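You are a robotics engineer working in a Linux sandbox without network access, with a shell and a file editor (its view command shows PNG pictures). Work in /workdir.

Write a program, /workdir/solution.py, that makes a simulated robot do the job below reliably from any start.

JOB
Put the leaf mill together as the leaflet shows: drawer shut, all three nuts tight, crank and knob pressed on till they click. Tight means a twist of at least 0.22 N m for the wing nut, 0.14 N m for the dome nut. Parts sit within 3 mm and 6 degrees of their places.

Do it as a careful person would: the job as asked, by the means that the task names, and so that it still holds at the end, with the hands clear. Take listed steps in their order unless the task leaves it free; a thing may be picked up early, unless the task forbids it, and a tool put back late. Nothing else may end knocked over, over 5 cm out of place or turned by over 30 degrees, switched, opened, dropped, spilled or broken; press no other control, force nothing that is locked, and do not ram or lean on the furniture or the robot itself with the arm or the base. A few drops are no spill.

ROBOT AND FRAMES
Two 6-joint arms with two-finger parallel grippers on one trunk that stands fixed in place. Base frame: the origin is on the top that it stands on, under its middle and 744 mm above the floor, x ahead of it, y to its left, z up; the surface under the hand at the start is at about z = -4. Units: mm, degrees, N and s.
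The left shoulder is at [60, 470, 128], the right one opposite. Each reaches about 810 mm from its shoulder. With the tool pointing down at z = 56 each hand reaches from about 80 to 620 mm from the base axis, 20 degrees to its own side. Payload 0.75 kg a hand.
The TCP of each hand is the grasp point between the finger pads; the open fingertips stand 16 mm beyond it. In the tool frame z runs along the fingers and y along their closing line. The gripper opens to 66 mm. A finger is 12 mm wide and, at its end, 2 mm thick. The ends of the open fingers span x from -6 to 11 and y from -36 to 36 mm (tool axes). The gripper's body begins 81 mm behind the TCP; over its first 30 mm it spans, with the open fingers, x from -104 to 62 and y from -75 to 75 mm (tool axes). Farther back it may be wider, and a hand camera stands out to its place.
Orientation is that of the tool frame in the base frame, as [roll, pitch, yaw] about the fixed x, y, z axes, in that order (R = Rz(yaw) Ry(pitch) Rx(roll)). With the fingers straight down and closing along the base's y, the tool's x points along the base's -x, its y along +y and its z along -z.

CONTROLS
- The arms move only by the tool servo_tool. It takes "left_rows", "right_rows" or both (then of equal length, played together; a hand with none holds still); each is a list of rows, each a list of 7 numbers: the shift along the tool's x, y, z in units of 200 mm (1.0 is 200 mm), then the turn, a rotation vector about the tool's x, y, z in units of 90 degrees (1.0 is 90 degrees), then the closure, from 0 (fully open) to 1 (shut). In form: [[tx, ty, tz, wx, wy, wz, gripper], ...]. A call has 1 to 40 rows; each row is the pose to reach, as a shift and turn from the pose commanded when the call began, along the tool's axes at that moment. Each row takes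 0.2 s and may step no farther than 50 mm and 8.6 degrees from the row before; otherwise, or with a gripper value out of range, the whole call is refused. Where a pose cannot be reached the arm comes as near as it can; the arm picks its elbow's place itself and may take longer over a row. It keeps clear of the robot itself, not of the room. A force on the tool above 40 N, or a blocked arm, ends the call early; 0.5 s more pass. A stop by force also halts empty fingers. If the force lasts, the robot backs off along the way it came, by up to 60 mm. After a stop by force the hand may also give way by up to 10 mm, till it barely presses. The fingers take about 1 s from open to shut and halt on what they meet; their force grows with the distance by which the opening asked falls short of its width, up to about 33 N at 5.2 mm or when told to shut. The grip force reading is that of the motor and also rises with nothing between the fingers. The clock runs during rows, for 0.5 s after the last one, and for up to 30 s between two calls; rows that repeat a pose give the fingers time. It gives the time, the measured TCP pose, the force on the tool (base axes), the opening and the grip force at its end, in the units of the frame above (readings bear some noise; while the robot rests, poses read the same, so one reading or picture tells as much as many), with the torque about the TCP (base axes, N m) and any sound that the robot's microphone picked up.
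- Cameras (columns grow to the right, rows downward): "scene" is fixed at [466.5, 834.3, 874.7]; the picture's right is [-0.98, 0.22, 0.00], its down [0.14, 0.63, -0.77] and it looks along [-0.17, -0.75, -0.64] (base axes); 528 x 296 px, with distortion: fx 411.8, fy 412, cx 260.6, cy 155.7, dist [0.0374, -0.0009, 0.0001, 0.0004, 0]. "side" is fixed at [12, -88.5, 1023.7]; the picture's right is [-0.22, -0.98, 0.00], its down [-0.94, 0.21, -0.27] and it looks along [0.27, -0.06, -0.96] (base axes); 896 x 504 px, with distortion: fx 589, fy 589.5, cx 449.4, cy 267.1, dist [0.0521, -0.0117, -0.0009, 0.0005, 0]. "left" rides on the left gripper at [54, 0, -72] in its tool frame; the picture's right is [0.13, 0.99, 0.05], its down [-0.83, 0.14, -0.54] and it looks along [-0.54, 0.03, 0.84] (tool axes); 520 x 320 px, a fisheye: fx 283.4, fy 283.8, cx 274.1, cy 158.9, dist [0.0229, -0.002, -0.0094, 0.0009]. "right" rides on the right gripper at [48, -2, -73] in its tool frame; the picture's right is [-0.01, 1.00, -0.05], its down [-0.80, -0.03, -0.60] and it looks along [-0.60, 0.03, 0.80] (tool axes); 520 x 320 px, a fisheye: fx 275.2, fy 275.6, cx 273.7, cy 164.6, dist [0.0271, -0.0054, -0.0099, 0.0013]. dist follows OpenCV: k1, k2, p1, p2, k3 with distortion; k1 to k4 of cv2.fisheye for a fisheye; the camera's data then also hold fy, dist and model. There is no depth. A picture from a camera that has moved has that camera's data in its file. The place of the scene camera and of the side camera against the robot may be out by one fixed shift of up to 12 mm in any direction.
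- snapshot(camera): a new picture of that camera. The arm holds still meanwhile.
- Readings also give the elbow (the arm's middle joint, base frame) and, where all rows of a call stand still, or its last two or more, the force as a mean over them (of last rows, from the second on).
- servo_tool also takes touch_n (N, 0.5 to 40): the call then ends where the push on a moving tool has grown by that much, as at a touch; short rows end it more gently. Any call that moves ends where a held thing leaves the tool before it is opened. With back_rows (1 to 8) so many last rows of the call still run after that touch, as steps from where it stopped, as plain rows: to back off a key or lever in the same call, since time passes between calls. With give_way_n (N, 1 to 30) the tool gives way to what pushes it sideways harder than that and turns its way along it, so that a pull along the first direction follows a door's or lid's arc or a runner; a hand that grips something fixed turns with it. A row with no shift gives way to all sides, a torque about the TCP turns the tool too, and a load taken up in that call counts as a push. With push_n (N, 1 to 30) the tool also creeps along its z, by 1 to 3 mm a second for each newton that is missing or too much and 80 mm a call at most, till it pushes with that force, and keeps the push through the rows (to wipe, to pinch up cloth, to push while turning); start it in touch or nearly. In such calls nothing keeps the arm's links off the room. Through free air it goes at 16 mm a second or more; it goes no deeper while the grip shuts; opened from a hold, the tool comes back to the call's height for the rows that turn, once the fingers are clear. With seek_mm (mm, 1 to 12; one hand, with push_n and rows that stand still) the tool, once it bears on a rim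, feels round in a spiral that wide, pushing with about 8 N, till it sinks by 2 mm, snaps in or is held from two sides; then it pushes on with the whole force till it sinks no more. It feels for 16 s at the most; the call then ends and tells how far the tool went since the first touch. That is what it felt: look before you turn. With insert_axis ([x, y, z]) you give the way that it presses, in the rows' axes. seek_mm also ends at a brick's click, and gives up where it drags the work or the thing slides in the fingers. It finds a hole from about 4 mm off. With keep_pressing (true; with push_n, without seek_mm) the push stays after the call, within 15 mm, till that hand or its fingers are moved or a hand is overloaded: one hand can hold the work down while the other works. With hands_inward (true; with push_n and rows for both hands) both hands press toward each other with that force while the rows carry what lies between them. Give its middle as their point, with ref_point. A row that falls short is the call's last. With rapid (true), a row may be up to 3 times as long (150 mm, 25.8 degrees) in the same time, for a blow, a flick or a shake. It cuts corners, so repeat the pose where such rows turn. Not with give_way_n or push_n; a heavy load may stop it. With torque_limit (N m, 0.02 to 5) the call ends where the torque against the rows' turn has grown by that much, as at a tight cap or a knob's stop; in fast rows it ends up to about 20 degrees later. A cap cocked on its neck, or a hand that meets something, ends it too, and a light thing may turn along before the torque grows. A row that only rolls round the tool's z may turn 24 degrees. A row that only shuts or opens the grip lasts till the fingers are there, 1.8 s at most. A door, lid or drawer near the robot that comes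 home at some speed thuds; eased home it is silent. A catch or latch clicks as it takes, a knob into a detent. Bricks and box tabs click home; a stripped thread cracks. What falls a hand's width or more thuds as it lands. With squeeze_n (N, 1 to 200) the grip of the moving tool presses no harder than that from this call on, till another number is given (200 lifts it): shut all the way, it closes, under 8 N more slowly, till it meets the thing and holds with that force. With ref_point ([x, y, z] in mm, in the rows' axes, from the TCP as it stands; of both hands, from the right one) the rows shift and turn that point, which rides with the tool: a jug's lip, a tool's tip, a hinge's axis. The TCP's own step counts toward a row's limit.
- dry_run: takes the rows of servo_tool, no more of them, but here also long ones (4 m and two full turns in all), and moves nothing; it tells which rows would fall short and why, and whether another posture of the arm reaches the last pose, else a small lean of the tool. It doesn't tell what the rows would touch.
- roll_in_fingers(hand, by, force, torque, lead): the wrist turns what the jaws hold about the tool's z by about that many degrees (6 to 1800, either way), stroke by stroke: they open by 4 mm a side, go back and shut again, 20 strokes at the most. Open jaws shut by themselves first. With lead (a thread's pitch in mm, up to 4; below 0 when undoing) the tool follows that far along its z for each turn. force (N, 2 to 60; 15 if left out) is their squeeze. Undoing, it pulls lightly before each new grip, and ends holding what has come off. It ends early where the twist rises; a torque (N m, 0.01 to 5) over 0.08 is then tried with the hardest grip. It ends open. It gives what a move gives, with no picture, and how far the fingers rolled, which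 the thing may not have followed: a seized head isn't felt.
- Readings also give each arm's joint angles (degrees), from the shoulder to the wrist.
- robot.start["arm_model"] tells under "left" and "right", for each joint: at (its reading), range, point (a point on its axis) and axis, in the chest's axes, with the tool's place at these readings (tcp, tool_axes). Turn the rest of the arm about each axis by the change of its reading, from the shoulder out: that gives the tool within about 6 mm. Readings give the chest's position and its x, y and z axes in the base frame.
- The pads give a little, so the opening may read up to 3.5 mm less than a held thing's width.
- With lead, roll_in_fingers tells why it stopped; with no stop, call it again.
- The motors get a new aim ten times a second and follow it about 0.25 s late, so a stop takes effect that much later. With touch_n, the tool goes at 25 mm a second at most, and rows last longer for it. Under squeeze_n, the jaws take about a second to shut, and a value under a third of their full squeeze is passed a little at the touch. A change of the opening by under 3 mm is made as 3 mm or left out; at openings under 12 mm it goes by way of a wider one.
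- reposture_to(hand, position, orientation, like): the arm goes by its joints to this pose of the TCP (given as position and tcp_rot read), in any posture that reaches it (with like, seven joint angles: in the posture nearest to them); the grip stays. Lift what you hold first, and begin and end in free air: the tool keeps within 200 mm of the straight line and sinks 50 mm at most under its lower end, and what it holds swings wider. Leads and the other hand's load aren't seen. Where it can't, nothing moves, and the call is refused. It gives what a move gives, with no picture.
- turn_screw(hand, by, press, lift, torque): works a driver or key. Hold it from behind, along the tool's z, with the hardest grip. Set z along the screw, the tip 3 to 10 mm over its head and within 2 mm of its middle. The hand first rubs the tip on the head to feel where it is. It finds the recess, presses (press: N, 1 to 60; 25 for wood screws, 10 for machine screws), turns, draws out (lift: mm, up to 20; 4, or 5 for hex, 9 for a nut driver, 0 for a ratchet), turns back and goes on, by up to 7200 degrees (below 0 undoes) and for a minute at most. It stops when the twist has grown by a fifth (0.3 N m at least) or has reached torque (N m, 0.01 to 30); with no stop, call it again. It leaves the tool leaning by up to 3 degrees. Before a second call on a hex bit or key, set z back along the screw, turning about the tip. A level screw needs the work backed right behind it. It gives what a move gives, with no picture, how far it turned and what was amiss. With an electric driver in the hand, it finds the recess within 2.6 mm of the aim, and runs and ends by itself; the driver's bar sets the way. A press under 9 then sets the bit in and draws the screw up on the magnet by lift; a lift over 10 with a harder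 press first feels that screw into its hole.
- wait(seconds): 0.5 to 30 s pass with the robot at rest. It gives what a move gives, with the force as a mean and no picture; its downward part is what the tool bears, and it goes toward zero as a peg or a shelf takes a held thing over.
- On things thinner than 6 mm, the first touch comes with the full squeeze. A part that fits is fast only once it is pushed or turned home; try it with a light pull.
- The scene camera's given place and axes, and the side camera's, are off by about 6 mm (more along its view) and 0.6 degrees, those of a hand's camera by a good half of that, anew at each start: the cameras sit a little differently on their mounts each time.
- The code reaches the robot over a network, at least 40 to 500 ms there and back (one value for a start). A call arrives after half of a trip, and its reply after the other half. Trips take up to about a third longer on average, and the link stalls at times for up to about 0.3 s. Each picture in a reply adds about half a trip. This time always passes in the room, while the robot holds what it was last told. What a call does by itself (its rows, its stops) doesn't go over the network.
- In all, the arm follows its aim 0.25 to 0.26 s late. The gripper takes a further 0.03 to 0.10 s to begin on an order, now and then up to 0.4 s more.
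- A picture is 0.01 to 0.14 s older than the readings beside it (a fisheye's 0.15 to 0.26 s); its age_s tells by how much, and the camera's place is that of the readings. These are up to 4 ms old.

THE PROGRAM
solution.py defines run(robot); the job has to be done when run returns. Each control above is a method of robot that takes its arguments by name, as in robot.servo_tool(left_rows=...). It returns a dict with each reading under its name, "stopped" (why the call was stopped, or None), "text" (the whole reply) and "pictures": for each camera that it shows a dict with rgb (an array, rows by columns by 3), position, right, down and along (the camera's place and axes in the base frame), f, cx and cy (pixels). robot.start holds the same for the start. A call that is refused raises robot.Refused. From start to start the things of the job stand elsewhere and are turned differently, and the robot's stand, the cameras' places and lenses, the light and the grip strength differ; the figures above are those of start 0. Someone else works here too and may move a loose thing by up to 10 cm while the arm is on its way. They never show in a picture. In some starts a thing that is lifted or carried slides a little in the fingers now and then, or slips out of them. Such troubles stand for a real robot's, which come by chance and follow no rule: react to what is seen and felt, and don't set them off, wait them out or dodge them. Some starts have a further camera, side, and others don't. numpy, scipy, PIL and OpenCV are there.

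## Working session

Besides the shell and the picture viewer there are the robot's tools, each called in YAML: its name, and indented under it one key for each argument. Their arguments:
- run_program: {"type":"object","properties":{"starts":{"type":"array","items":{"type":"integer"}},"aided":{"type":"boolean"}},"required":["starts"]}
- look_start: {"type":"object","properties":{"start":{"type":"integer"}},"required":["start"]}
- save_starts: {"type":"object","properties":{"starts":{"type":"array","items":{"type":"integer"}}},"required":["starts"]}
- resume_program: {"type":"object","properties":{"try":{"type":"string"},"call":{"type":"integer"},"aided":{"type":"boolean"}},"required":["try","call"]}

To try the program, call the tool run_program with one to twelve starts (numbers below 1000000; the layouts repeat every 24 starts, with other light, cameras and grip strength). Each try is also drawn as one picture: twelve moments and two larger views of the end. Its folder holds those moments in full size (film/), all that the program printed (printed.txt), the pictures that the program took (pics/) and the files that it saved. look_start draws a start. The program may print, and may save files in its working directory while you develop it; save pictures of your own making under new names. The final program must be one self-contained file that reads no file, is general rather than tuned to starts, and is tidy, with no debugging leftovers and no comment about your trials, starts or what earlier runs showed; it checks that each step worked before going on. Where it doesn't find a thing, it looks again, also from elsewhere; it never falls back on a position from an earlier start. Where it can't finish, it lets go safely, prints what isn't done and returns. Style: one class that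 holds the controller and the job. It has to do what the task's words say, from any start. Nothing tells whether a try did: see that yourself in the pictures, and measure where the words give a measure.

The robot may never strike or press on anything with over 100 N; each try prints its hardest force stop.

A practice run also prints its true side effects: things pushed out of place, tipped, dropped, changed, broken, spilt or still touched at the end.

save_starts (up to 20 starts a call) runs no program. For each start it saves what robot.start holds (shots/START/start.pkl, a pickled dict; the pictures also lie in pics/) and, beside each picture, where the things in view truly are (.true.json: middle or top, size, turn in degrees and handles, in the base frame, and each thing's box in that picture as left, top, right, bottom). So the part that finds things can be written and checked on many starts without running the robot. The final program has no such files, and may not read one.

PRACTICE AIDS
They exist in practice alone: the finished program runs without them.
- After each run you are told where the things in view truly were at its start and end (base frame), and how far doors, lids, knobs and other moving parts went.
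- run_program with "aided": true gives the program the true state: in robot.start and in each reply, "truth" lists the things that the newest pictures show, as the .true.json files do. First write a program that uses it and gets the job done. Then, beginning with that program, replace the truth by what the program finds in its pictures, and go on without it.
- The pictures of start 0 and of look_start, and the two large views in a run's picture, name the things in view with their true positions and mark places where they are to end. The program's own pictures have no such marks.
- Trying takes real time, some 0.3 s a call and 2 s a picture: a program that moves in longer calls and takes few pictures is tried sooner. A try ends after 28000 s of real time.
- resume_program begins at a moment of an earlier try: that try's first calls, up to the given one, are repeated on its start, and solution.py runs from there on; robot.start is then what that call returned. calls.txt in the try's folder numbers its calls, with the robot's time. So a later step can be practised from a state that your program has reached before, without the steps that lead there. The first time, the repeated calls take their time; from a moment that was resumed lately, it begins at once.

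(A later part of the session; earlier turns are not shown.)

run_program:
  starts: [102,103,104,105,106,107]

```text
start 102: the program ran to its end; ended at 3370 s after 1465 calls; force stops 1, the hardest at 44 N; side effects: none; picture: runs/058_start102/film.png
truly, at the start (base frame, mm): powder drawer middle [218.0, 38.0, 17.0], turned -134.0 degrees; foot bearing middle [271.0, -301.0, 7.0], turned -112.0 degrees; spindle middle [571.0, -329.0, 71.0], turned 43.0 degrees; cone burr middle [191.0, -238.0, 7.0], turned -101.0 degrees; ring burr middle [201.0, -398.0, 8.0], turned -66.0 degrees; spacer middle [292.0, 237.0, 8.0], turned -78.0 degrees; spacer middle [336.0, 258.0, 8.0], turned -96.0 degrees; clamp plate middle [453.0, -82.0, 12.0], turned -79.0 degrees; copper hopper middle [444.0, 153.0, 23.0], turned -71.0 degrees; bearing bar middle [387.0, -287.0, 3.0], turned -85.0 degrees; flanged bush middle [233.0, -146.0, 2.0], turned -63.0 degrees; nylon collar middle [267.0, -244.0, 1.0], turned -65.0 degrees; wing nut middle [180.0, 144.0, 5.0], turned -58.0 degrees; wing nut middle [330.0, 143.0, 5.0], turned -97.0 degrees; crank middle [476.0, -271.0, 10.0], turned -103.0 degrees; dome nut middle [283.0, -414.0, 5.0], turned -98.0 degrees
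truly, at the end (base frame, mm): powder drawer middle [319.0, -85.0, 29.0], turned -89.0 degrees; foot bearing middle [338.0, -85.0, 65.0], turned -109.0 degrees; spindle middle [337.0, -85.0, 129.0], turned 24.0 degrees; cone burr middle [338.0, -84.0, 89.0], turned -103.0 degrees; ring burr middle [337.0, -85.0, 81.0], turned -139.0 degrees; spacer middle [340.0, -158.0, 81.0], turned -122.0 degrees; spacer middle [336.0, -11.0, 81.0], turned -141.0 degrees; clamp plate middle [337.0, -84.0, 98.0], turned -89.0 degrees; copper hopper middle [336.0, -84.0, 123.0], turned -95.0 degrees; bearing bar middle [338.0, -84.0, 151.0], turned -90.0 degrees; flanged bush middle [337.0, -84.0, 159.0], turned -54.0 degrees; nylon collar middle [337.0, -84.0, 172.0], turned -77.0 degrees; wing nut middle [340.0, -158.0, 112.0], turned -70.0 degrees; wing nut middle [336.0, -12.0, 112.0], turned -60.0 degrees; crank middle [338.0, -123.0, 194.0], turned -88.0 degrees; dome nut middle [337.0, -85.0, 200.0], turned -153.0 degrees
Trouble: the cone burr isn't where it was.
The mill is put together: wing nut at 0.50 N m, wing nut at 0.47 N m, crank clicked, dome nut at 0.31 N m, knob clicked.

start 103: the program ran to its end; ended at 3226 s after 1472 calls; force stops 0; side effects: none; picture: runs/058_start103/film.png
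truly, at the start (base frame, mm): powder drawer middle [237.0, 38.0, 20.0], turned -96.0 degrees; foot bearing middle [351.0, -446.0, 9.0], turned -106.0 degrees; spindle middle [472.0, -402.0, 73.0], turned 39.0 degrees; cone burr middle [114.0, -292.0, 10.0], turned -74.0 degrees; ring burr middle [276.0, -407.0, 11.0], turned -59.0 degrees; spacer middle [195.0, 231.0, 11.0], turned -68.0 degrees; spacer middle [262.0, 189.0, 11.0], turned -102.0 degrees; clamp plate middle [455.0, -107.0, 13.0], turned 99.0 degrees; copper hopper middle [451.0, 75.0, 25.0], turned -47.0 degrees; bearing bar middle [394.0, -301.0, 5.0], turned -97.0 degrees; flanged bush middle [302.0, -296.0, 5.0], turned -112.0 degrees; nylon collar middle [306.0, -255.0, 3.0], turned -73.0 degrees; wing nut middle [418.0, 185.0, 8.0], turned -81.0 degrees; wing nut middle [338.0, 227.0, 8.0], turned -115.0 degrees; crank middle [463.0, -268.0, 13.0], turned -88.0 degrees; dome nut middle [250.0, -205.0, 7.0], turned -110.0 degrees
truly, at the end (base frame, mm): powder drawer middle [328.0, -112.0, 32.0], turned -89.0 degrees; foot bearing middle [348.0, -110.0, 68.0], turned -61.0 degrees; spindle middle [348.0, -110.0, 132.0], turned 78.0 degrees; cone burr middle [348.0, -109.0, 92.0], turned 13.0 degrees; ring burr middle [347.0, -110.0, 83.0], turned 47.0 degrees; spacer middle [347.0, -37.0, 83.0], turned -98.0 degrees; spacer middle [349.0, -184.0, 83.0], turned -147.0 degrees; clamp plate middle [347.0, -109.0, 101.0], turned 91.0 degrees; copper hopper middle [347.0, -109.0, 126.0], turned -135.0 degrees; bearing bar middle [349.0, -109.0, 153.0], turned -90.0 degrees; flanged bush middle [349.0, -110.0, 162.0], turned -74.0 degrees; nylon collar middle [349.0, -109.0, 175.0], turned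 -146.0 degrees; wing nut middle [349.0, -183.0, 115.0], turned -88.0 degrees; wing nut middle [346.0, -37.0, 115.0], turned -73.0 degrees; crank middle [350.0, -149.0, 197.0], turned -89.0 degrees; dome nut middle [349.0, -110.0, 203.0], turned 20.0 degrees
Trouble: the flanged bush isn't where it was.
The mill is put together: wing nut at 0.43 N m, wing nut at 0.44 N m, crank clicked, dome nut at 0.37 N m, knob clicked.

start 104: the program ran to its end; ended at 3426 s after 1426 calls; force stops 0; side effects: none; picture: runs/058_start104/film.png
truly, at the start (base frame, mm): powder drawer middle [316.0, 87.0, 14.0], turned -114.0 degrees; foot bearing middle [111.0, -210.0, 3.0], turned -65.0 degrees; spindle middle [513.0, -389.0, 65.0], turned 141.0 degrees; cone burr middle [213.0, -387.0, 4.0], turned -127.0 degrees; ring burr middle [103.0, -334.0, 5.0], turned -56.0 degrees; spacer middle [175.0, 203.0, 5.0], turned -133.0 degrees; spacer middle [97.0, 216.0, 5.0], turned -99.0 degrees; clamp plate middle [421.0, -64.0, 8.0], turned -86.0 degrees; copper hopper middle [467.0, 83.0, 19.0], turned -106.0 degrees; bearing bar middle [384.0, -266.0, 0.0], turned -88.0 degrees; flanged bush middle [289.0, -413.0, -1.0], turned -79.0 degrees; nylon collar middle [324.0, -340.0, -2.0], turned -85.0 degrees; wing nut middle [202.0, 131.0, 2.0], turned -118.0 degrees; wing nut middle [366.0, 144.0, 2.0], turned -60.0 degrees; crank middle [488.0, -293.0, 7.0], turned -79.0 degrees; dome nut middle [224.0, -251.0, 2.0], turned -66.0 degrees
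truly, at the end (base frame, mm): powder drawer middle [309.0, -105.0, 25.0], turned -89.0 degrees; foot bearing middle [328.0, -105.0, 59.0], turned -97.0 degrees; spindle middle [327.0, -105.0, 120.0], turned -168.0 degrees; cone burr middle [327.0, -105.0, 82.0], turned 141.0 degrees; ring burr middle [328.0, -105.0, 74.0], turned 176.0 degrees; spacer middle [328.0, -175.0, 74.0], turned -176.0 degrees; spacer middle [327.0, -36.0, 74.0], turned -116.0 degrees; clamp plate middle [328.0, -105.0, 91.0], turned -90.0 degrees; copper hopper middle [328.0, -104.0, 115.0], turned -133.0 degrees; bearing bar middle [326.0, -105.0, 141.0], turned -88.0 degrees; flanged bush middle [327.0, -105.0, 149.0], turned -3.0 degrees; nylon collar middle [327.0, -105.0, 162.0], turned -111.0 degrees; wing nut middle [328.0, -175.0, 104.0], turned 8.0 degrees; wing nut middle [327.0, -36.0, 104.0], turned 16.0 degrees; crank middle [328.0, -142.0, 182.0], turned -88.0 degrees; dome nut middle [327.0, -106.0, 188.0], turned -93.0 degrees
Trouble: the crank isn't where it was.
The mill is put together: wing nut at 0.53 N m, wing nut at 0.45 N m, crank clicked, dome nut at 0.28 N m, knob clicked.

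start 105: the program ran to its end; ended at 3521 s after 1427 calls; force stops 1, the hardest at 40 N; side effects: none; picture: runs/058_start105/film.png
truly, at the start (base frame, mm): powder drawer middle [226.0, 60.0, 17.0], turned -86.0 degrees; foot bearing middle [221.0, -132.0, 6.0], turned -108.0 degrees; spindle middle [487.0, -464.0, 73.0], turned -110.0 degrees; cone burr middle [184.0, -315.0, 7.0], turned -80.0 degrees; ring burr middle [309.0, -461.0, 8.0], turned -103.0 degrees; spacer middle [311.0, 104.0, 8.0], turned -96.0 degrees; spacer middle [350.0, 259.0, 8.0], turned -81.0 degrees; clamp plate middle [457.0, -141.0, 10.0], turned 105.0 degrees; copper hopper middle [520.0, 95.0, 23.0], turned -69.0 degrees; bearing bar middle [463.0, -294.0, 2.0], turned -95.0 degrees; flanged bush middle [351.0, -296.0, 2.0], turned -82.0 degrees; nylon collar middle [243.0, -309.0, 0.0], turned -57.0 degrees; wing nut middle [412.0, 98.0, 5.0], turned -138.0 degrees; wing nut middle [315.0, 163.0, 5.0], turned -76.0 degrees; crank middle [508.0, -295.0, 10.0], turned -86.0 degrees; dome nut middle [237.0, -366.0, 4.0], turned -80.0 degrees
truly, at the end (base frame, mm): powder drawer middle [325.0, -120.0, 30.0], turned -89.0 degrees; foot bearing middle [346.0, -119.0, 67.0], turned -131.0 degrees; spindle middle [345.0, -120.0, 135.0], turned 114.0 degrees; cone burr middle [346.0, -119.0, 93.0], turned 160.0 degrees; ring burr middle [345.0, -120.0, 84.0], turned -87.0 degrees; spacer middle [347.0, -196.0, 84.0], turned -139.0 degrees; spacer middle [344.0, -43.0, 84.0], turned -124.0 degrees; clamp plate middle [346.0, -119.0, 102.0], turned 91.0 degrees; copper hopper middle [345.0, -118.0, 128.0], turned -144.0 degrees; bearing bar middle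 [346.0, -120.0, 157.0], turned -90.0 degrees; flanged bush middle [345.0, -120.0, 166.0], turned -34.0 degrees; nylon collar middle [345.0, -120.0, 180.0], turned -142.0 degrees; wing nut middle [347.0, -196.0, 117.0], turned -138.0 degrees; wing nut middle [344.0, -43.0, 117.0], turned -122.0 degrees; crank middle [346.0, -161.0, 202.0], turned -88.0 degrees; dome nut middle [345.0, -121.0, 209.0], turned 141.0 degrees
The mill is put together: wing nut at 0.47 N m, wing nut at 0.56 N m, crank clicked, dome nut at 0.40 N m, knob clicked.

start 106: the program ran to its end; ended at 2862 s after 1281 calls; force stops 0; side effects: none; picture: runs/058_start106/film.png
truly, at the start (base frame, mm): powder drawer middle [157.0, -17.0, 14.0], turned -103.0 degrees; foot bearing middle [147.0, -137.0, 4.0], turned -112.0 degrees; spindle middle [474.0, -413.0, 67.0], turned 19.0 degrees; cone burr middle [231.0, -393.0, 5.0], turned -106.0 degrees; ring burr middle [177.0, -309.0, 6.0], turned -74.0 degrees; spacer middle [222.0, 74.0, 6.0], turned -57.0 degrees; spacer middle [259.0, 201.0, 6.0], turned -89.0 degrees; clamp plate middle [476.0, -31.0, 9.0], turned 110.0 degrees; copper hopper middle [393.0, 109.0, 19.0], turned -75.0 degrees; bearing bar middle [386.0, -295.0, 0.0], turned -97.0 degrees; flanged bush middle [244.0, 107.0, -1.0], turned -83.0 degrees; nylon collar middle [283.0, -321.0, -2.0], turned -86.0 degrees; wing nut middle [265.0, -243.0, 2.0], turned 90.0 degrees; wing nut middle [421.0, 201.0, 2.0], turned -61.0 degrees; crank middle [470.0, -308.0, 8.0], turned -41.0 degrees; dome nut middle [244.0, -332.0, 2.0], turned -65.0 degrees
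truly, at the end (base frame, mm): powder drawer middle [318.0, -119.0, 26.0], turned -89.0 degrees; foot bearing middle [336.0, -118.0, 61.0], turned -140.0 degrees; spindle middle [336.0, -119.0, 124.0], turned -105.0 degrees; cone burr middle [336.0, -118.0, 85.0], turned 166.0 degrees; ring burr middle [336.0, -118.0, 76.0], turned -178.0 degrees; spacer middle [337.0, -190.0, 76.0], turned -88.0 degrees; spacer middle [336.0, -47.0, 76.0], turned -120.0 degrees; clamp plate middle [336.0, -118.0, 94.0], turned 90.0 degrees; copper hopper middle [336.0, -117.0, 118.0], turned -151.0 degrees; bearing bar middle [336.0, -118.0, 145.0], turned -88.0 degrees; flanged bush middle [336.0, -119.0, 153.0], turned -85.0 degrees; nylon collar middle [336.0, -118.0, 166.0], turned -25.0 degrees; wing nut middle [337.0, -190.0, 108.0], turned -123.0 degrees; wing nut middle [336.0, -46.0, 108.0], turned 80.0 degrees; crank middle [336.0, -157.0, 187.0], turned -89.0 degrees; dome nut middle [335.0, -119.0, 194.0], turned 162.0 degrees
The mill is put together: wing nut at 0.45 N m, wing nut at 0.51 N m, crank clicked, dome nut at 0.30 N m, knob clicked.

start 107: the program ran to its end; ended at 3306 s after 1365 calls; force stops 1, the hardest at 45 N; side effects: none; picture: runs/058_start107/film.png
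truly, at the start (base frame, mm): powder drawer middle [224.0, 67.0, 20.0], turned -68.0 degrees; foot bearing middle [284.0, -291.0, 9.0], turned -103.0 degrees; spindle middle [470.0, -448.0, 72.0], turned 132.0 degrees; cone burr middle [272.0, -345.0, 10.0], turned -79.0 degrees; ring burr middle [206.0, -404.0, 11.0], turned -104.0 degrees; spacer middle [172.0, 126.0, 11.0], turned -100.0 degrees; spacer middle [221.0, 145.0, 11.0], turned -100.0 degrees; clamp plate middle [469.0, -26.0, 13.0], turned 91.0 degrees; copper hopper middle [433.0, 104.0, 25.0], turned -72.0 degrees; bearing bar middle [393.0, -337.0, 5.0], turned -97.0 degrees; flanged bush middle [163.0, -289.0, 5.0], turned -97.0 degrees; nylon collar middle [314.0, -396.0, 3.0], turned -87.0 degrees; wing nut middle [318.0, 102.0, 8.0], turned -67.0 degrees; wing nut middle [315.0, 184.0, 8.0], turned -68.0 degrees; crank middle [445.0, -296.0, 13.0], turned -71.0 degrees; dome nut middle [305.0, -439.0, 7.0], turned -44.0 degrees
truly, at the end (base frame, mm): powder drawer middle [312.0, -131.0, 31.0], turned -89.0 degrees; foot bearing middle [331.0, -130.0, 67.0], turned -100.0 degrees; spindle middle [331.0, -131.0, 130.0], turned -176.0 degrees; cone burr middle [331.0, -130.0, 91.0], turned -95.0 degrees; ring burr middle [331.0, -130.0, 82.0], turned -179.0 degrees; spacer middle [331.0, -203.0, 82.0], turned -130.0 degrees; spacer middle [330.0, -59.0, 82.0], turned -128.0 degrees; clamp plate middle [331.0, -130.0, 99.0], turned 91.0 degrees; copper hopper middle [330.0, -129.0, 124.0], turned -148.0 degrees; bearing bar middle [331.0, -130.0, 151.0], turned -90.0 degrees; flanged bush middle [331.0, -130.0, 160.0], turned -73.0 degrees; nylon collar middle [331.0, -130.0, 173.0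], turned -20.0 degrees; wing nut middle [331.0, -203.0, 113.0], turned 2.0 degrees; wing nut middle [330.0, -59.0, 113.0], turned 8.0 degrees; crank middle [332.0, -169.0, 194.0], turned -89.0 degrees; dome nut middle [331.0, -131.0, 200.0], turned -19.0 degrees
The mill is put together: wing nut at 0.51 N m, wing nut at 0.50 N m, crank clicked, dome nut at 0.31 N m, knob clicked.
```

```bash
cd /workdir && cmp solution.py tmp/solution_057.py && echo same; for s in 102 103 104 105 106 107; do echo "== $s"; cat runs/058_start$s/printed.txt; grep -n -i -E "force|left the tool|thud" runs/058_start$s/calls.txt | head -5; done; grep -n -i -E "start [0-9]|trial|debug|run 0|earlier|open\(|np\.load|pickle|truth|savez|imwrite|#D" solution.py | head -20; grep -n "^class \|^def run" solution.py
```

```text
same
== 102
Trouble: the cone burr isn't where it was.
The mill is put together: wing nut at 0.50 N m, wing nut at 0.47 N m, crank clicked, dome nut at 0.31 N m, knob clicked.
== 103
Trouble: the flanged bush isn't where it was.
The mill is put together: wing nut at 0.43 N m, wing nut at 0.44 N m, crank clicked, dome nut at 0.37 N m, knob clicked.
== 104
Trouble: the crank isn't where it was.
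The mill is put together: wing nut at 0.53 N m, wing nut at 0.45 N m, crank clicked, dome nut at 0.28 N m, knob clicked.
== 105
The mill is put together: wing nut at 0.47 N m, wing nut at 0.56 N m, crank clicked, dome nut at 0.40 N m, knob clicked.
== 106
The mill is put together: wing nut at 0.45 N m, wing nut at 0.51 N m, crank clicked, dome nut at 0.30 N m, knob clicked.
== 107
The mill is put together: wing nut at 0.51 N m, wing nut at 0.50 N m, crank clicked, dome nut at 0.31 N m, knob clicked.
802:class Chart:
963:class Trouble(Exception):
967:class Lost(Trouble):
975:class MillBuilder:
2209:def run(robot):
```

View /workdir/runs/058_start107/film.png

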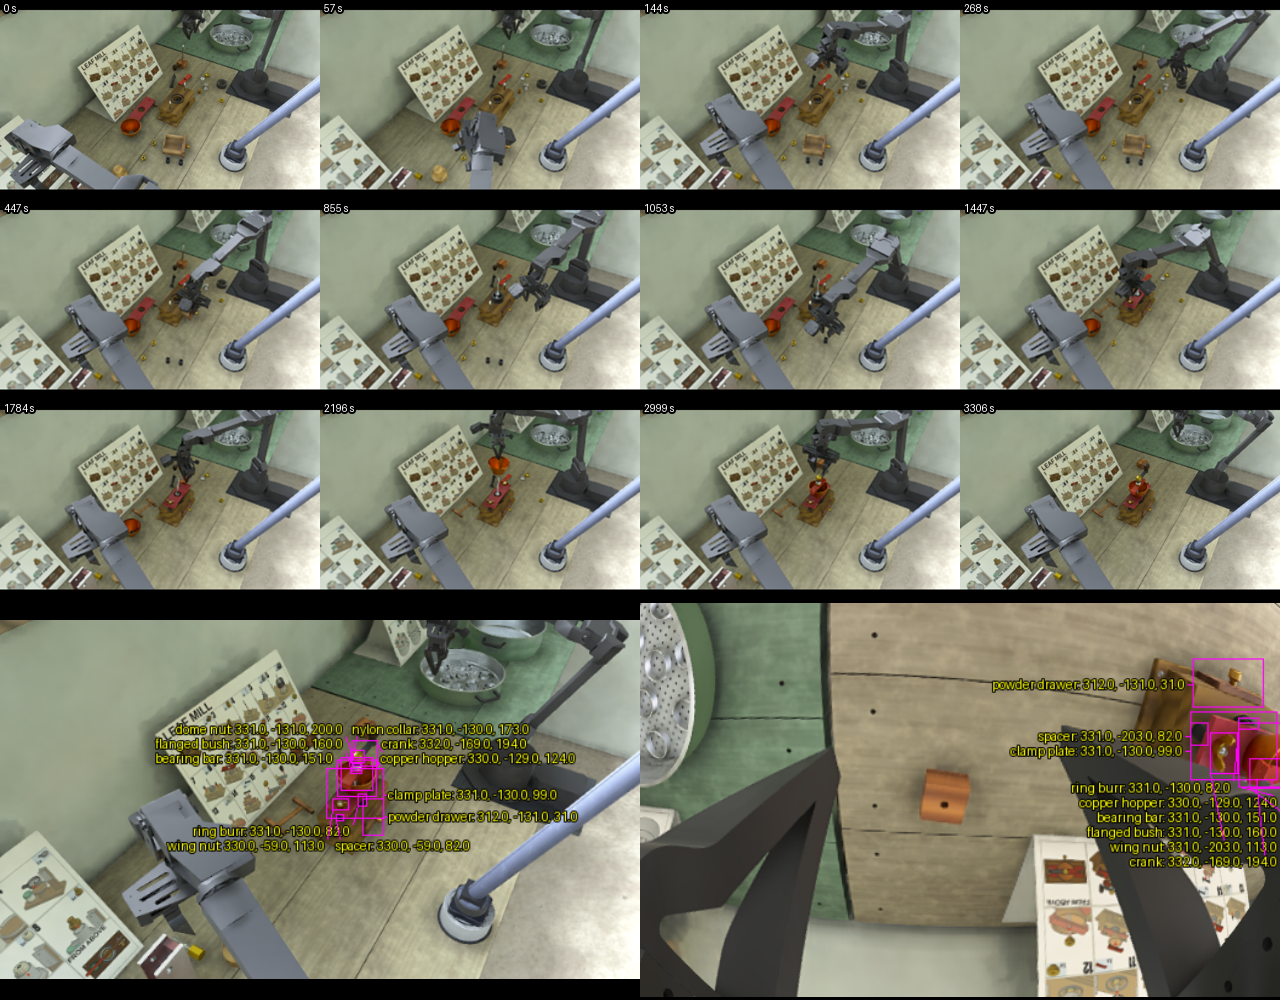

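```bash
cd /workdir && ls runs/058_start107 && head -5 runs/058_start107/calls.txt && for s in 102 105 107; do echo == $s; cut -c1-400 runs/058_start$s/calls.txt | awk '{$1="";$2="";print}' | sed -E 's/[-0-9.]+//g' | sort | uniq -c | sort -rn | head -12; done
```

```text
calls.txt
film
film.png
pics
printed.txt
solution.py
1 3.6 s servo_tool
2 7.9 s servo_tool
3 8.2 s snapshot
4 11.7 s servo_tool
5 12.0 s snapshot
== 102
   1193   s servo_tool
    255   s snapshot
     17   s dry_run
== 105
   1190   s servo_tool
    229   s snapshot
      8   s dry_run
== 107
   1116   s servo_tool
    237   s snapshot
     12   s dry_run
```

```bash
cd /workdir && sed -n 1,40p solution.py && sed -n 955,1230p solution.py
```

```text
"""Puts the leaf mill together as its leaflet shows."""
from contextlib import suppress
from itertools import islice, product
from types import SimpleNamespace

import cv2
import numpy as np
from scipy.fft import fft2, ifft2
from scipy.ndimage import binary_erosion
from scipy.optimize import linear_sum_assignment
from scipy.spatial import ConvexHull, cKDTree
from scipy.spatial.transform import Rotation

# ---------------------------------------------------------------- poses

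EX, EY, EZ = np.eye(3)
CROSS = np.array([np.cross(np.eye(3), axis).ravel() for axis in np.eye(3)])


def turn(vector):
    """Rotation matrix of a rotation vector in degrees (or of many)."""
    vector = np.radians(vector)
    angle = np.sqrt((vector * vector).sum(-1))[..., None, None] + 1e-12
    cross = (vector @ CROSS).reshape(*vector.shape, 3) / angle
    return np.eye(3) + np.sin(angle) * cross + (1 - np.cos(angle)) * cross @ cross


def turn_of(matrix):
    return Rotation.from_matrix(matrix).as_rotvec(degrees=True)


def pose(place=(0, 0, 0), axes=np.eye(3)):
    result = np.zeros((*np.broadcast_shapes(np.shape(place)[:-1], np.shape(axes)[:-2]), 4, 4))
    result[..., :3, :3], result[..., :3, 3], result[..., 3, 3] = axes, place, 1
    return result


def upright(place, yaw=0.0):
    return pose(place, turn(np.multiply.outer(yaw, EZ)))

    for view in views:
        pixels = project(view, points)[:, None]
        seen.append(tints(sample(view.rgb, pixels)[sample(view.clear, pixels, cv2.INTER_NEAREST) > 0], view))
    return np.median(np.vstack(seen), axis=0)


# ---------------------------------------------------------------- the robot and the job

class Trouble(Exception):
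    """A step didn't work out."""


class Lost(Trouble):
    """A part isn't where it should be."""

    def __init__(self, thing):
        super().__init__(f"the {thing.name} isn't where it was")
        self.thing = thing


class MillBuilder:
    """Drives both arms, keeps track of the parts and puts the mill together."""

    def __init__(self, robot):
        self.robot, self.things, self.clicked, self.findings = robot, [], False, []
        self.steps = [SimpleNamespace(**vars(step)) for step in STEPS]
        self.table, self.scale, self.mill, self.forms = -5.0, 1.0, None, build_forms()
        self.right, self.left = self.arms = [SimpleNamespace(
            name=name, errors=0 * ERROR_SPREAD, closure=0.0, load=None, grip=None, slipped=False, busy=False, mounts=[])
            for name in SIDES]
        self.note(robot.start)
        for arm in self.arms:
            self.lose_aim(arm)

    # ------------------------------------------------------------ moving

    def note(self, reply):
        """Takes over the readings of a reply."""
        for arm in self.arms:
            axes = Rotation.from_euler("xyz", reply[f"{arm.name}_tcp_rot"], degrees=True).as_matrix()
            arm.read = pose(reply[f"{arm.name}_position"], axes)
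            arm.joints = joints_at(arm.name, arm.read)
            arm.tool = tool_poses(arm.name, arm.joints[None], arm.errors)[0]
            arm.opening, arm.force = reply[f"{arm.name}_opening"], np.array(reply[f"{arm.name}_ft_force"])
            arm.torque = np.array(reply[f"{arm.name}_wrist_torque"])
        heard = reply.get("text", "").partition("heard:")[2]
        self.clicked |= "snap" in heard or "click" in heard
        return reply

    def lose_aim(self, arm):
        """Estimates the commanded pose after the robot has changed it by itself."""
        torques = joint_torques(arm.name, arm.joints, -arm.force, 0 * EZ)
        arm.aim, arm.landings = read_pose(arm.name, arm.joints + joint_lag(arm.joints, np.zeros(6)) + torques * JOINT_GIVE), 0

    @staticmethod
    def rows(arm, aims):
        rows, twist = [], 0 * EZ
        for move in inverse(arm.aim) @ aims:
            short = turn_of(move[:3, :3])
            twist = min(short, short - 360 * unit(short), key=lambda way: length(way - twist))
            rows.append(np.r_[move[:3, 3] / 200, twist / 90, arm.closure].tolist())
        return {f"{arm.name}_rows": rows}

    def command(self, arm, aims, **options):
        """Plays commanded poses as rows. The reply tells under "cut" whether they were cut short."""
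        for first in range(0, len(aims), 20):
            reply = self.note(self.robot.servo_tool(**self.rows(arm, aims[first:first + 20]), **options))
            reply["cut"] = bool(reply["stopped"]) or "now the measured one" in reply["text"]
            arm.slipped |= "left the tool" in reply["text"]
            if reply["cut"]:
                self.lose_aim(arm)
                break
            arm.aim = aims[:first + 20][-1]
        return reply

    def follow(self, arm, path, push=None, **options):
        """Leads the joints' readings along a path, each aimed ahead by its lag. In free air, the
        landing corrects what is known of the commanded pose. In touch, push is the force to build up."""
        aims, last, way = [arm.aim], arm.joints, np.zeros(6)
        for count, joints in enumerate(path, 1):
            way, last = np.clip(way + (joints - last) / 0.08, -1, 1), joints
            pressed = 0 if push is None else JOINT_GIVE * joint_torques(arm.name, joints, push * count / len(path), PAD)
            pressed /= max(1, length((read_pose(arm.name, joints + pressed) - read_pose(arm.name, joints))[:3, 3]) / 48)
            lag = joint_lag(joints, np.clip(way + pressed / 0.15, -1, 1)) + pressed
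            aims += line(aims[-1], read_pose(arm.name, joints + lag), 48, 8.3)
        reply = self.command(arm, aims[1:] + aims[-1:] * 2, **options)
        miss = inverse(read_pose(arm.name, last)) @ arm.read
        astray = length(miss[:3, 3]) > (8 if push is None else 15) and length(arm.force) < 8
        if (push is None or astray) and not reply["cut"]:
            arm.landings = 0 if astray else arm.landings + 1
            gain = 1 if astray else max(0.3, 1 / arm.landings) * min(1, (2 + 8 / arm.landings) / length(miss[:3, 3]))
            arm.aim = arm.aim @ pose(miss[:3, 3] * gain, turn(turn_of(miss[:3, :3]) * gain))
        return reply

    def glide(self, arm, goal, step=10.0, **options):
        """Moves the tool along a straight line, by step mm a row."""
        path = joints_for(arm, line(arm.tool, goal, step, max(2, step / 3), ease=True))
        if leeway(path).min() < min(0, leeway(arm.joints)) - 3:
            raise Trouble("a pose is out of reach")
        return self.follow(arm, path, **options)

    def settle(self, arm, goal, within=0.6):
        """Brings the tool to a pose in free air, trying again where it lands off."""
        for _ in range(5):
            if self.glide(arm, goal, 6)["stopped"]:
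                raise Trouble("the hand met something")
            if length((goal[:3, 3] - arm.tool[:3, 3]) * [1, 1, 0.4]) < within:
                return
            if arm.force[2] > 10 and arm.tool[2, 3] > goal[2, 3] + 3:
                raise Trouble("the hand came down on something")
        if length((goal - arm.tool)[:3, 3]) > 8:
            raise Trouble("the hand doesn't get to its place")

    def swing(self, arm, goal):
        """Goes to a pose by the joints, without regard to what stands on the table."""
        if self.follow(arm, joint_path(arm, arm.joints, joints_for(arm, [goal])[0]))["stopped"]:
            raise Trouble("the hand met something")

    def room(self, left_out=None, *more):
        """A measure of how far points in the tool frame stay from everything, at many tool poses."""
        skins = [apply(thing.pose, thing.form.skin * thing.scale) for thing in self.things if thing is not left_out]
        tree = cKDTree(np.vstack([*skins, *more]), balanced_tree=False)

        def clearance(tools, points, most=25.0):
            placed = points @ np.swapaxes(tools[..., :3, :3], -1, -2) + tools[..., None, :3, 3]
            around = np.minimum(off_leaflet(apply(inverse(self.mill.pose), placed)), off_neighbour(placed))
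            return np.minimum(np.minimum(tree.query(placed, distance_upper_bound=most)[0], around).min(-1), most)

        return clearance

    @staticmethod
    def cramping(arm, tools):
        """By how many mm the hand comes nearer to the robot's own body than is surely allowed."""
        points = HAND_BODY @ np.swapaxes(tools[..., :2, :3], -1, -2) + tools[..., None, :2, 3]
        return np.maximum(0, np.maximum(130 - length(points - shoulder(arm.name)[:2]), 80 - length(points)).max(-1))

    def is_allowed(self, arm, tool):
        """Whether the robot lets the hand go that near to its own body."""
        nearer = shifted(tool, 5 * unit((shoulder(arm.name) - tool[:3, 3]) * [1, 1, 0]))
        joints = joints_for(arm, [shifted(nearer, EZ * height) for height in (100, 50, 0)])
        path = [read_pose(arm.name, angles) for angles in (*np.linspace(arm.joints, joints[0], 4)[1:], *joints[1:])]
        short_rows = self.robot.dry_run(**self.rows(arm, path))["text"].partition("(")[0]
        return str(len(path)) not in short_rows

    @staticmethod
    def moving_points(arm):
        """Points on a hand and on its load, in the tool frame."""
        if not arm.load:
            return hand_points(arm.opening)
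        skin = arm.load.form.skin * arm.load.scale
        return np.vstack([hand_points(arm.opening), apply(arm.grip, skin[::1 + len(skin) // 500])])

    def travel(self, arm, goal):
        """Goes up, across and down to a pose, as high as is needed to clear everything. Midway, where the
        arm is fast and strays most, it needs more room."""
        points, clearance, ends = self.moving_points(arm), self.room(arm.load), np.array([arm.tool, goal])
        wanted, best = min(18.0, clearance(ends, points).min() + 8), None
        for height in ends[:, 2, 3].max() + np.arange(0, 260, 15):
            tops = within_reach(arm, shifted(ends, np.outer(height - ends[:, 2, 3], EZ)))
            rise, fall = (np.unwrap(joints_for(arm, [start, *line(start, end, 25, 7, ease=True)])[::way], axis=0, period=360)[::way]
                          for start, end, way in ((arm.tool, tops[0], 1), (tops[1], goal, -1)))
            across = np.array(joint_path(arm, rise[-1], fall[0]))
            tools = tool_poses(arm.name, np.linspace(across[0], across[-1], 2 * len(across)), arm.errors)
            floor = self.table + 75 * (self.cramping(arm, tools) > 0)
            need = np.interp(length(tools[:, None, :3, 3] - tools[[0, -1], :3, 3]).min(1), (0, 70), (1, 28 / max(wanted, 8)))
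            room = min((clearance(tools, points, 29) / need).min(), (points @ tools[:, 2, :3].T + tools[:, 2, 3] - floor).min())
            room += 3 * min(0, 2 + leeway(np.vstack([rise, fall])).min())
            if best is None or room > best[0]:
                best = room, np.clip(np.vstack([rise[1:], across, fall[1:]]), *JOINT_RANGE + [[-1], [1]])
            if room >= wanted:
                break
        if best[0] < 3:
            raise Trouble("there is no free way")
        if self.follow(arm, best[1])["stopped"]:
            raise Trouble("the hand was stopped on its way")

    def off_mill(self, places):
        """How far places lie beside the mill."""
        return (np.abs(apply(inverse(self.mill.pose), places)[..., :2]) - np.multiply((58, 105), self.scale)).max(-1)

    def carry(self, arm, goal):
        """Takes the load to a pose over the mill. It stays low till it is near, so that it can't fall far."""
        start, end = ((frame @ arm.grip)[:3, 3] for frame in (arm.tool, goal))
        places = np.linspace(start, [*end[:2], start[2]], 20) + EZ * 20
        tools = shifted(goal, places - end)
        joints = joints_for(arm, [*tools, goal])
        free = (self.off_mill(places) > 35 + arm.load.form.radius) & (self.cramping(arm, tools) == 0)
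        free &= (leeway(joints[:-1]) > 2) & (np.abs(joints[:-1, 5] - joints[-1, 5]) < 120)
        free &= self.room(arm.load)(tools, self.moving_points(arm)) > 15
        for tool in (*tools[free][-1:], goal):
            self.travel(arm, tool)
            self.check_load(arm)

    def open_to(self, arm, opening, **options):
        """Sets the fingers, with the arm at rest."""
        arm.closure = float(np.clip(1 - opening / 66, 0, 1))
        return self.command(arm, [arm.aim] * 2, **options)

    def park(self, arm):
        if length((arm.tool - PARKED[arm.name])[:3, 3]) > 30 and not arm.busy:
            self.travel(arm, PARKED[arm.name])

    def make_way_for(self, arm):
        self.park(self.left if arm is self.right else self.right)

    # ------------------------------------------------------------ seeing

    def look(self, arm):
        """Takes a picture with a hand's camera."""
        picture = self.robot.snapshot(camera=arm.name)["pictures"][arm.name]
        if len(arm.mounts) < 10:
            axes = np.transpose([picture["right"], picture["down"], picture["along"]])
            arm.mounts.append(inverse(arm.read) @ pose(picture["position"], axes))
            mean = np.mean(arm.mounts, axis=0)
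            arm.mount = pose(mean[:3, 3], Rotation.from_matrix(mean[:3, :3]).as_matrix())
            arm.focal = np.array([picture["f"], picture["fy"]])
        view = SimpleNamespace(arm=arm, joints=arm.joints, rgb=np.asarray(picture["rgb"], np.uint8),
                               dist=picture["dist"], middle=np.array([picture["cx"], picture["cy"]]))
        place_view(view)
        view.edges, view.clear = edge_field(view.rgb), clear_of_fingers(view, arm.opening)
        return view

    def look_at(self, arm, spot, count=2, distance=125.0, yaw=None):
        """Pictures of a spot from about that far and from different sides, the first one towards yaw."""
        yaws, leans, ranges = np.mgrid[0:360:20, -20:21:10, 0:121:30].reshape(3, -1)
        tools = np.array([pose(spot, hand_axes(*angles)) @ pose((distance + more) * np.array([0.62, 0, -0.78]) - [50, 0, -72])
                          for *angles, more in zip(yaws, leans, ranges)])
        joints, points = joints_for(arm, tools), hand_points(66)
        merit = -ranges / 30 - np.abs(leans) / 25 - np.abs(joints[:, 5]) / 200
        lowest = self.table + np.where(np.abs(tools[:, 1, 3] + 130) < 410, 55, 115)  # other kits lie to both sides
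        merit[(leeway(joints) < 4) | (tools[:, 2, 3] < lowest) | (self.cramping(arm, tools) > 0)] = -np.inf
        clearance, wanted, views = self.room(), heading(-arm.tool[:3, 0]) if yaw is None else yaw, []
        while len(views) < count and np.isfinite(merit.max()):
            best = np.argmax(merit - np.abs(wrapped(yaws - wanted)) / (200 if yaw is None else 30))
            if clearance(shifted(tools[best], np.outer((0, 40), EZ)), points).min() > 14:
                self.travel(arm, tools[best])
                if arm.closure:
                    self.open_to(arm, 66)
                views.append(self.look(arm))
                merit -= np.maximum(0, 1 - np.abs(wrapped(yaws - yaws[best])) / 80) * 6
            merit[best] = -np.inf
        return views

    def survey(self):
        """Pictures of the whole table, taken with both hands."""
        views = []
        for arm in (self.left, self.right):
            if self.things:
                self.make_way_for(arm)
            elif arm.tool[2, 3] < 310:
                self.glide(arm, within_reach(arm, shifted(arm.tool[None], EZ * (320 - arm.tool[2, 3])))[0], 20)
            arm.closure = 0.0
            for x, y, z, yaw, lean, roll in LOOKOUTS[arm.name]:
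                tool = pose((x, y, z), hand_axes(yaw, lean) @ turn(EX * roll))
                if self.things:
                    self.travel(arm, within_reach(arm, shifted(tool[None], EZ * max(0, 275 - z)))[0])
                else:
                    self.swing(arm, tool)
                views.append(self.look(arm))
        return views

    def calibrate(self, views, rounds):
        self.table, disagreement = calibrate(self.arms, views, self.table, rounds)
        for arm in self.arms:
            arm.tool = tool_poses(arm.name, arm.joints[None], arm.errors)[0]
        if disagreement > 1:
            raise Trouble("the pictures of the table don't agree")

    def new_thing(self, name):
        return SimpleNamespace(name=name, kind=KINDS[name], form=self.forms[name], scale=self.scale, pose=None,
                               on_mill=False, tried=[])

    def named(self, name):
        return next(thing for thing in self.things if thing.name == name)

    def nearer_arm(self, spot):
```

run_program:
  starts: [108,109,110,111,112,113]

```text
start 108: the program ran to its end; ended at 3355 s after 1515 calls; force stops 1, the hardest at 42 N; side effects: none; picture: runs/059_start108/film.png
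truly, at the start (base frame, mm): powder drawer middle [462.0, 57.0, 23.0], turned 91.0 degrees; foot bearing middle [108.0, -190.0, 11.0], turned -52.0 degrees; spindle middle [301.0, -501.0, 81.0], turned 116.0 degrees; cone burr middle [134.0, -342.0, 12.0], turned -75.0 degrees; ring burr middle [196.0, -478.0, 13.0], turned -86.0 degrees; spacer middle [132.0, 36.0, 13.0], turned -113.0 degrees; spacer middle [335.0, 230.0, 13.0], turned -93.0 degrees; clamp plate middle [439.0, -122.0, 14.0], turned 73.0 degrees; copper hopper middle [169.0, -29.0, 29.0], turned -84.0 degrees; bearing bar middle [355.0, -336.0, 7.0], turned -111.0 degrees; flanged bush middle [389.0, -259.0, 6.0], turned -72.0 degrees; nylon collar middle [284.0, -303.0, 5.0], turned -106.0 degrees; wing nut middle [261.0, 58.0, 10.0], turned -82.0 degrees; wing nut middle [413.0, 162.0, 10.0], turned -81.0 degrees; crank middle [409.0, -385.0, 15.0], turned -129.0 degrees; dome nut middle [242.0, -397.0, 9.0], turned -70.0 degrees
truly, at the end (base frame, mm): powder drawer middle [302.0, -156.0, 36.0], turned -95.0 degrees; foot bearing middle [323.0, -158.0, 75.0], turned -88.0 degrees; spindle middle [323.0, -158.0, 145.0], turned 6.0 degrees; cone burr middle [323.0, -157.0, 102.0], turned 53.0 degrees; ring burr middle [322.0, -158.0, 92.0], turned -5.0 degrees; spacer middle [316.0, -238.0, 92.0], turned 166.0 degrees; spacer middle [330.0, -79.0, 92.0], turned -160.0 degrees; clamp plate middle [323.0, -157.0, 111.0], turned -95.0 degrees; copper hopper middle [323.0, -158.0, 138.0], turned -74.0 degrees; bearing bar middle [323.0, -157.0, 169.0], turned -97.0 degrees; flanged bush middle [323.0, -158.0, 178.0], turned 12.0 degrees; nylon collar middle [323.0, -157.0, 192.0], turned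 140.0 degrees; wing nut middle [315.0, -238.0, 127.0], turned 147.0 degrees; wing nut middle [330.0, -79.0, 127.0], turned -11.0 degrees; crank middle [319.0, -200.0, 216.0], turned -95.0 degrees; dome nut middle [323.0, -158.0, 223.0], turned 93.0 degrees
Trouble: the crank isn't where it was.
The mill is put together: wing nut at 0.46 N m, wing nut at 0.49 N m, crank clicked, dome nut at 0.43 N m, knob clicked.

start 109: the program ran to its end; ended at 3708 s after 1630 calls; force stops 0; side effects: none; picture: runs/059_start109/film.png
truly, at the start (base frame, mm): powder drawer middle [188.0, -95.0, 16.0], turned -107.0 degrees; foot bearing middle [292.0, -357.0, 5.0], turned -79.0 degrees; spindle middle [484.0, -548.0, 70.0], turned 91.0 degrees; cone burr middle [290.0, -465.0, 6.0], turned -78.0 degrees; ring burr middle [373.0, -545.0, 7.0], turned -98.0 degrees; spacer middle [181.0, 5.0, 7.0], turned -57.0 degrees; spacer middle [311.0, 113.0, 7.0], turned -76.0 degrees; clamp plate middle [461.0, -146.0, 9.0], turned 84.0 degrees; copper hopper middle [430.0, 13.0, 22.0], turned -101.0 degrees; bearing bar middle [405.0, -367.0, 1.0], turned -117.0 degrees; flanged bush middle [227.0, -330.0, 1.0], turned -50.0 degrees; nylon collar middle [318.0, -393.0, -1.0], turned -81.0 degrees; wing nut middle [323.0, 0.0, 4.0], turned -97.0 degrees; wing nut middle [390.0, 102.0, 4.0], turned -93.0 degrees; crank middle [517.0, -382.0, 9.0], turned -72.0 degrees; dome nut middle [236.0, -444.0, 4.0], turned -79.0 degrees
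truly, at the end (base frame, mm): powder drawer middle [336.0, -211.0, 28.0], turned -88.0 degrees; foot bearing middle [356.0, -212.0, 64.0], turned -61.0 degrees; spindle middle [355.0, -212.0, 129.0], turned -159.0 degrees; cone burr middle [356.0, -212.0, 89.0], turned -2.0 degrees; ring burr middle [355.0, -212.0, 80.0], turned -4.0 degrees; spacer middle [359.0, -286.0, 80.0], turned -85.0 degrees; spacer middle [353.0, -137.0, 80.0], turned -102.0 degrees; clamp plate middle [356.0, -211.0, 98.0], turned -88.0 degrees; copper hopper middle [355.0, -211.0, 123.0], turned -85.0 degrees; bearing bar middle [355.0, -212.0, 151.0], turned -89.0 degrees; flanged bush middle [355.0, -212.0, 160.0], turned 14.0 degrees; nylon collar middle [355.0, -212.0, 173.0], turned -130.0 degrees; wing nut middle [358.0, -286.0, 112.0], turned 160.0 degrees; wing nut middle [352.0, -138.0, 112.0], turned -170.0 degrees; crank middle [357.0, -252.0, 195.0], turned -87.0 degrees; dome nut middle [355.0, -213.0, 201.0], turned 98.0 degrees
Trouble: the hand came down on something.
Trouble: the hand was stopped on its way.
Trouble: the hopper isn't where it was.
The mill is put together: wing nut at 0.46 N m, wing nut at 0.57 N m, crank clicked, dome nut at 0.29 N m, knob clicked.

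start 110: the program ran to its end; ended at 3298 s after 1475 calls; force stops 0; side effects: none; picture: runs/059_start110/film.png
truly, at the start (base frame, mm): powder drawer middle [286.0, 19.0, 13.0], turned -110.0 degrees; foot bearing middle [211.0, -323.0, 3.0], turned -132.0 degrees; spindle middle [498.0, -467.0, 67.0], turned -99.0 degrees; cone burr middle [171.0, -330.0, 4.0], turned -103.0 degrees; ring burr middle [216.0, -501.0, 5.0], turned -94.0 degrees; spacer middle [162.0, 28.0, 5.0], turned -80.0 degrees; spacer middle [394.0, 208.0, 5.0], turned -112.0 degrees; clamp plate middle [464.0, -114.0, 7.0], turned 90.0 degrees; copper hopper middle [480.0, 84.0, 19.0], turned -98.0 degrees; bearing bar middle [382.0, -331.0, -1.0], turned -85.0 degrees; flanged bush middle [375.0, 20.0, -2.0], turned -93.0 degrees; nylon collar middle [233.0, -188.0, -3.0], turned -120.0 degrees; wing nut middle [300.0, -352.0, 1.0], turned -89.0 degrees; wing nut middle [325.0, 161.0, 1.0], turned -99.0 degrees; crank middle [468.0, -314.0, 7.0], turned -90.0 degrees; dome nut middle [325.0, -439.0, 1.0], turned -106.0 degrees
truly, at the end (base frame, mm): powder drawer middle [311.0, -156.0, 25.0], turned -94.0 degrees; foot bearing middle [330.0, -157.0, 61.0], turned -138.0 degrees; cone burr middle [330.0, -157.0, 85.0], turned 132.0 degrees; ring burr middle [329.0, -157.0, 76.0], turned -144.0 degrees; spacer middle [324.0, -230.0, 76.0], turned -115.0 degrees; spacer middle [335.0, -85.0, 76.0], turned -161.0 degrees; clamp plate middle [330.0, -157.0, 94.0], turned 86.0 degrees; copper hopper middle [329.0, -157.0, 119.0], turned -127.0 degrees; bearing bar middle [330.0, -156.0, 146.0], turned 85.0 degrees; flanged bush middle [330.0, -157.0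, 155.0], turned 50.0 degrees; nylon collar middle [330.0, -157.0, 168.0], turned -95.0 degrees; wing nut middle [325.0, -230.0, 108.0], turned -168.0 degrees; wing nut middle [335.0, -85.0, 108.0], turned 25.0 degrees; crank middle [327.0, -196.0, 189.0], turned -94.0 degrees; dome nut middle [329.0, -158.0, 196.0], turned 111.0 degrees; crank knob middle [324.0, -235.0, 203.0], turned -16.0 degrees
Trouble: the wing nut isn't where it was.
Trouble: the nylon collar doesn't go on.
The mill is put together: wing nut at 0.54 N m, wing nut at 0.55 N m, crank clicked, dome nut at 0.29 N m, knob clicked.

start 111: the program ran to its end; ended at 3589 s after 1530 calls; force stops 1, the hardest at 43 N; side effects: none; picture: runs/059_start111/film.png
truly, at the start (base frame, mm): powder drawer middle [216.0, 17.0, 22.0], turned -119.0 degrees; foot bearing middle [320.0, -330.0, 11.0], turned -80.0 degrees; spindle middle [475.0, -445.0, 77.0], turned -70.0 degrees; cone burr middle [166.0, -356.0, 12.0], turned -111.0 degrees; ring burr middle [73.0, -316.0, 13.0], turned -87.0 degrees; spacer middle [133.0, 155.0, 13.0], turned -122.0 degrees; spacer middle [351.0, 76.0, 13.0], turned -113.0 degrees; clamp plate middle [437.0, -91.0, 15.0], turned 60.0 degrees; copper hopper middle [458.0, 67.0, 28.0], turned -106.0 degrees; bearing bar middle [366.0, -319.0, 7.0], turned -91.0 degrees; flanged bush middle [269.0, -388.0, 7.0], turned -94.0 degrees; nylon collar middle [185.0, -194.0, 5.0], turned -111.0 degrees; wing nut middle [299.0, 120.0, 10.0], turned -100.0 degrees; wing nut middle [338.0, 128.0, 10.0], turned -103.0 degrees; crank middle [450.0, -294.0, 15.0], turned -93.0 degrees; dome nut middle [206.0, -420.0, 10.0], turned -88.0 degrees
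truly, at the end (base frame, mm): powder drawer middle [300.0, -133.0, 34.0], turned -95.0 degrees; foot bearing middle [320.0, -136.0, 71.0], turned -69.0 degrees; spindle middle [320.0, -137.0, 137.0], turned -18.0 degrees; cone burr middle [320.0, -136.0, 96.0], turned 19.0 degrees; ring burr middle [320.0, -135.0, 87.0], turned 133.0 degrees; spacer middle [327.0, -61.0, 87.0], turned -126.0 degrees; spacer middle [313.0, -211.0, 87.0], turned -164.0 degrees; clamp plate middle [320.0, -135.0, 105.0], turned 85.0 degrees; copper hopper middle [319.0, -135.0, 131.0], turned -35.0 degrees; bearing bar middle [321.0, -136.0, 159.0], turned -96.0 degrees; flanged bush middle [321.0, -137.0, 168.0], turned -44.0 degrees; nylon collar middle [321.0, -137.0, 181.0], turned 136.0 degrees; wing nut middle [313.0, -210.0, 120.0], turned -138.0 degrees; wing nut middle [327.0, -61.0, 120.0], turned -141.0 degrees; crank middle [316.0, -177.0, 203.0], turned -96.0 degrees; dome nut middle [321.0, -138.0, 210.0], turned 143.0 degrees
Trouble: the wing nut isn't where it was.
Trouble: the wing nut isn't where it was.
The mill is put together: wing nut at 0.49 N m, wing nut at 0.48 N m, crank clicked, dome nut at 0.30 N m, knob clicked.

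start 112: the program ran to its end; ended at 3517 s after 1585 calls; force stops 0; side effects: none; picture: runs/059_start112/film.png
truly, at the start (base frame, mm): powder drawer middle [225.0, 113.0, 22.0], turned -78.0 degrees; foot bearing middle [216.0, -101.0, 10.0], turned -138.0 degrees; spindle middle [416.0, -424.0, 80.0], turned -8.0 degrees; cone burr middle [159.0, -191.0, 11.0], turned -89.0 degrees; ring burr middle [92.0, -301.0, 12.0], turned -118.0 degrees; spacer middle [338.0, 232.0, 12.0], turned -118.0 degrees; spacer middle [229.0, 252.0, 12.0], turned -102.0 degrees; clamp plate middle [448.0, -15.0, 14.0], turned 88.0 degrees; copper hopper middle [412.0, 159.0, 28.0], turned -117.0 degrees; bearing bar middle [391.0, -228.0, 6.0], turned -112.0 degrees; flanged bush middle [232.0, -334.0, 5.0], turned -91.0 degrees; nylon collar middle [309.0, -256.0, 4.0], turned -73.0 degrees; wing nut middle [189.0, 194.0, 9.0], turned -96.0 degrees; wing nut middle [280.0, 228.0, 9.0], turned -115.0 degrees; crank middle [433.0, -309.0, 14.0], turned -78.0 degrees; dome nut middle [206.0, -300.0, 8.0], turned -100.0 degrees
truly, at the end (base frame, mm): powder drawer middle [295.0, -96.0, 35.0], turned -92.0 degrees; foot bearing middle [317.0, -97.0, 74.0], turned -89.0 degrees; spindle middle [317.0, -98.0, 143.0], turned 34.0 degrees; cone burr middle [317.0, -97.0, 100.0], turned -79.0 degrees; ring burr middle [316.0, -97.0, 91.0], turned 88.0 degrees; spacer middle [313.0, -176.0, 91.0], turned -178.0 degrees; spacer middle [319.0, -18.0, 91.0], turned -151.0 degrees; clamp plate middle [316.0, -96.0, 110.0], turned 87.0 degrees; copper hopper middle [316.0, -97.0, 137.0], turned -150.0 degrees; bearing bar middle [316.0, -98.0, 167.0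], turned -93.0 degrees; flanged bush middle [317.0, -98.0, 176.0], turned -94.0 degrees; nylon collar middle [317.0, -98.0, 190.0], turned 25.0 degrees; wing nut middle [313.0, -176.0, 125.0], turned 82.0 degrees; wing nut middle [320.0, -18.0, 125.0], turned 81.0 degrees; crank middle [315.0, -140.0, 213.0], turned -92.0 degrees; dome nut middle [316.0, -99.0, 221.0], turned -53.0 degrees
The mill is put together: wing nut at 0.46 N m, wing nut at 0.57 N m, crank clicked, dome nut at 0.29 N m, knob clicked.

start 113: the program ran to its end; ended at 2876 s after 1320 calls; force stops 1, the hardest at 40 N; side effects: none; picture: runs/059_start113/film.png
truly, at the start (base frame, mm): powder drawer middle [247.0, 55.0, 16.0], turned -74.0 degrees; foot bearing middle [218.0, -140.0, 6.0], turned -39.0 degrees; spindle middle [539.0, -392.0, 71.0], turned -121.0 degrees; cone burr middle [273.0, -311.0, 7.0], turned -40.0 degrees; ring burr middle [335.0, -379.0, 8.0], turned -111.0 degrees; spacer middle [191.0, 193.0, 8.0], turned -60.0 degrees; spacer middle [122.0, 239.0, 8.0], turned -107.0 degrees; clamp plate middle [468.0, -26.0, 10.0], turned 79.0 degrees; copper hopper middle [432.0, 139.0, 22.0], turned -47.0 degrees; bearing bar middle [430.0, -274.0, 2.0], turned -76.0 degrees; flanged bush middle [297.0, -232.0, 1.0], turned -46.0 degrees; nylon collar middle [291.0, -177.0, 0.0], turned -91.0 degrees; wing nut middle [293.0, 192.0, 4.0], turned -111.0 degrees; wing nut middle [356.0, 212.0, 4.0], turned -87.0 degrees; crank middle [501.0, -211.0, 10.0], turned -82.0 degrees; dome nut middle [372.0, -429.0, 4.0], turned -57.0 degrees
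truly, at the end (base frame, mm): powder drawer middle [340.0, -101.0, 28.0], turned -85.0 degrees; foot bearing middle [360.0, -100.0, 65.0], turned -51.0 degrees; spindle middle [360.0, -101.0, 131.0], turned 107.0 degrees; cone burr middle [359.0, -100.0, 90.0], turned 12.0 degrees; ring burr middle [360.0, -100.0, 81.0], turned -46.0 degrees; spacer middle [366.0, -175.0, 81.0], turned -86.0 degrees; spacer middle [353.0, -26.0, 81.0], turned -118.0 degrees; clamp plate middle [360.0, -100.0, 99.0], turned 95.0 degrees; copper hopper middle [359.0, -101.0, 125.0], turned -88.0 degrees; bearing bar middle [359.0, -100.0, 153.0], turned 97.0 degrees; flanged bush middle [359.0, -101.0, 162.0], turned 133.0 degrees; nylon collar middle [359.0, -101.0, 175.0], turned 133.0 degrees; wing nut middle [366.0, -175.0, 114.0], turned -134.0 degrees; wing nut middle [353.0, -26.0, 114.0], turned -134.0 degrees; crank middle [363.0, -141.0, 197.0], turned -85.0 degrees; dome nut middle [360.0, -102.0, 204.0], turned 75.0 degrees
The mill is put together: wing nut at 0.57 N m, wing nut at 0.51 N m, crank clicked, dome nut at 0.30 N m, knob clicked.
```

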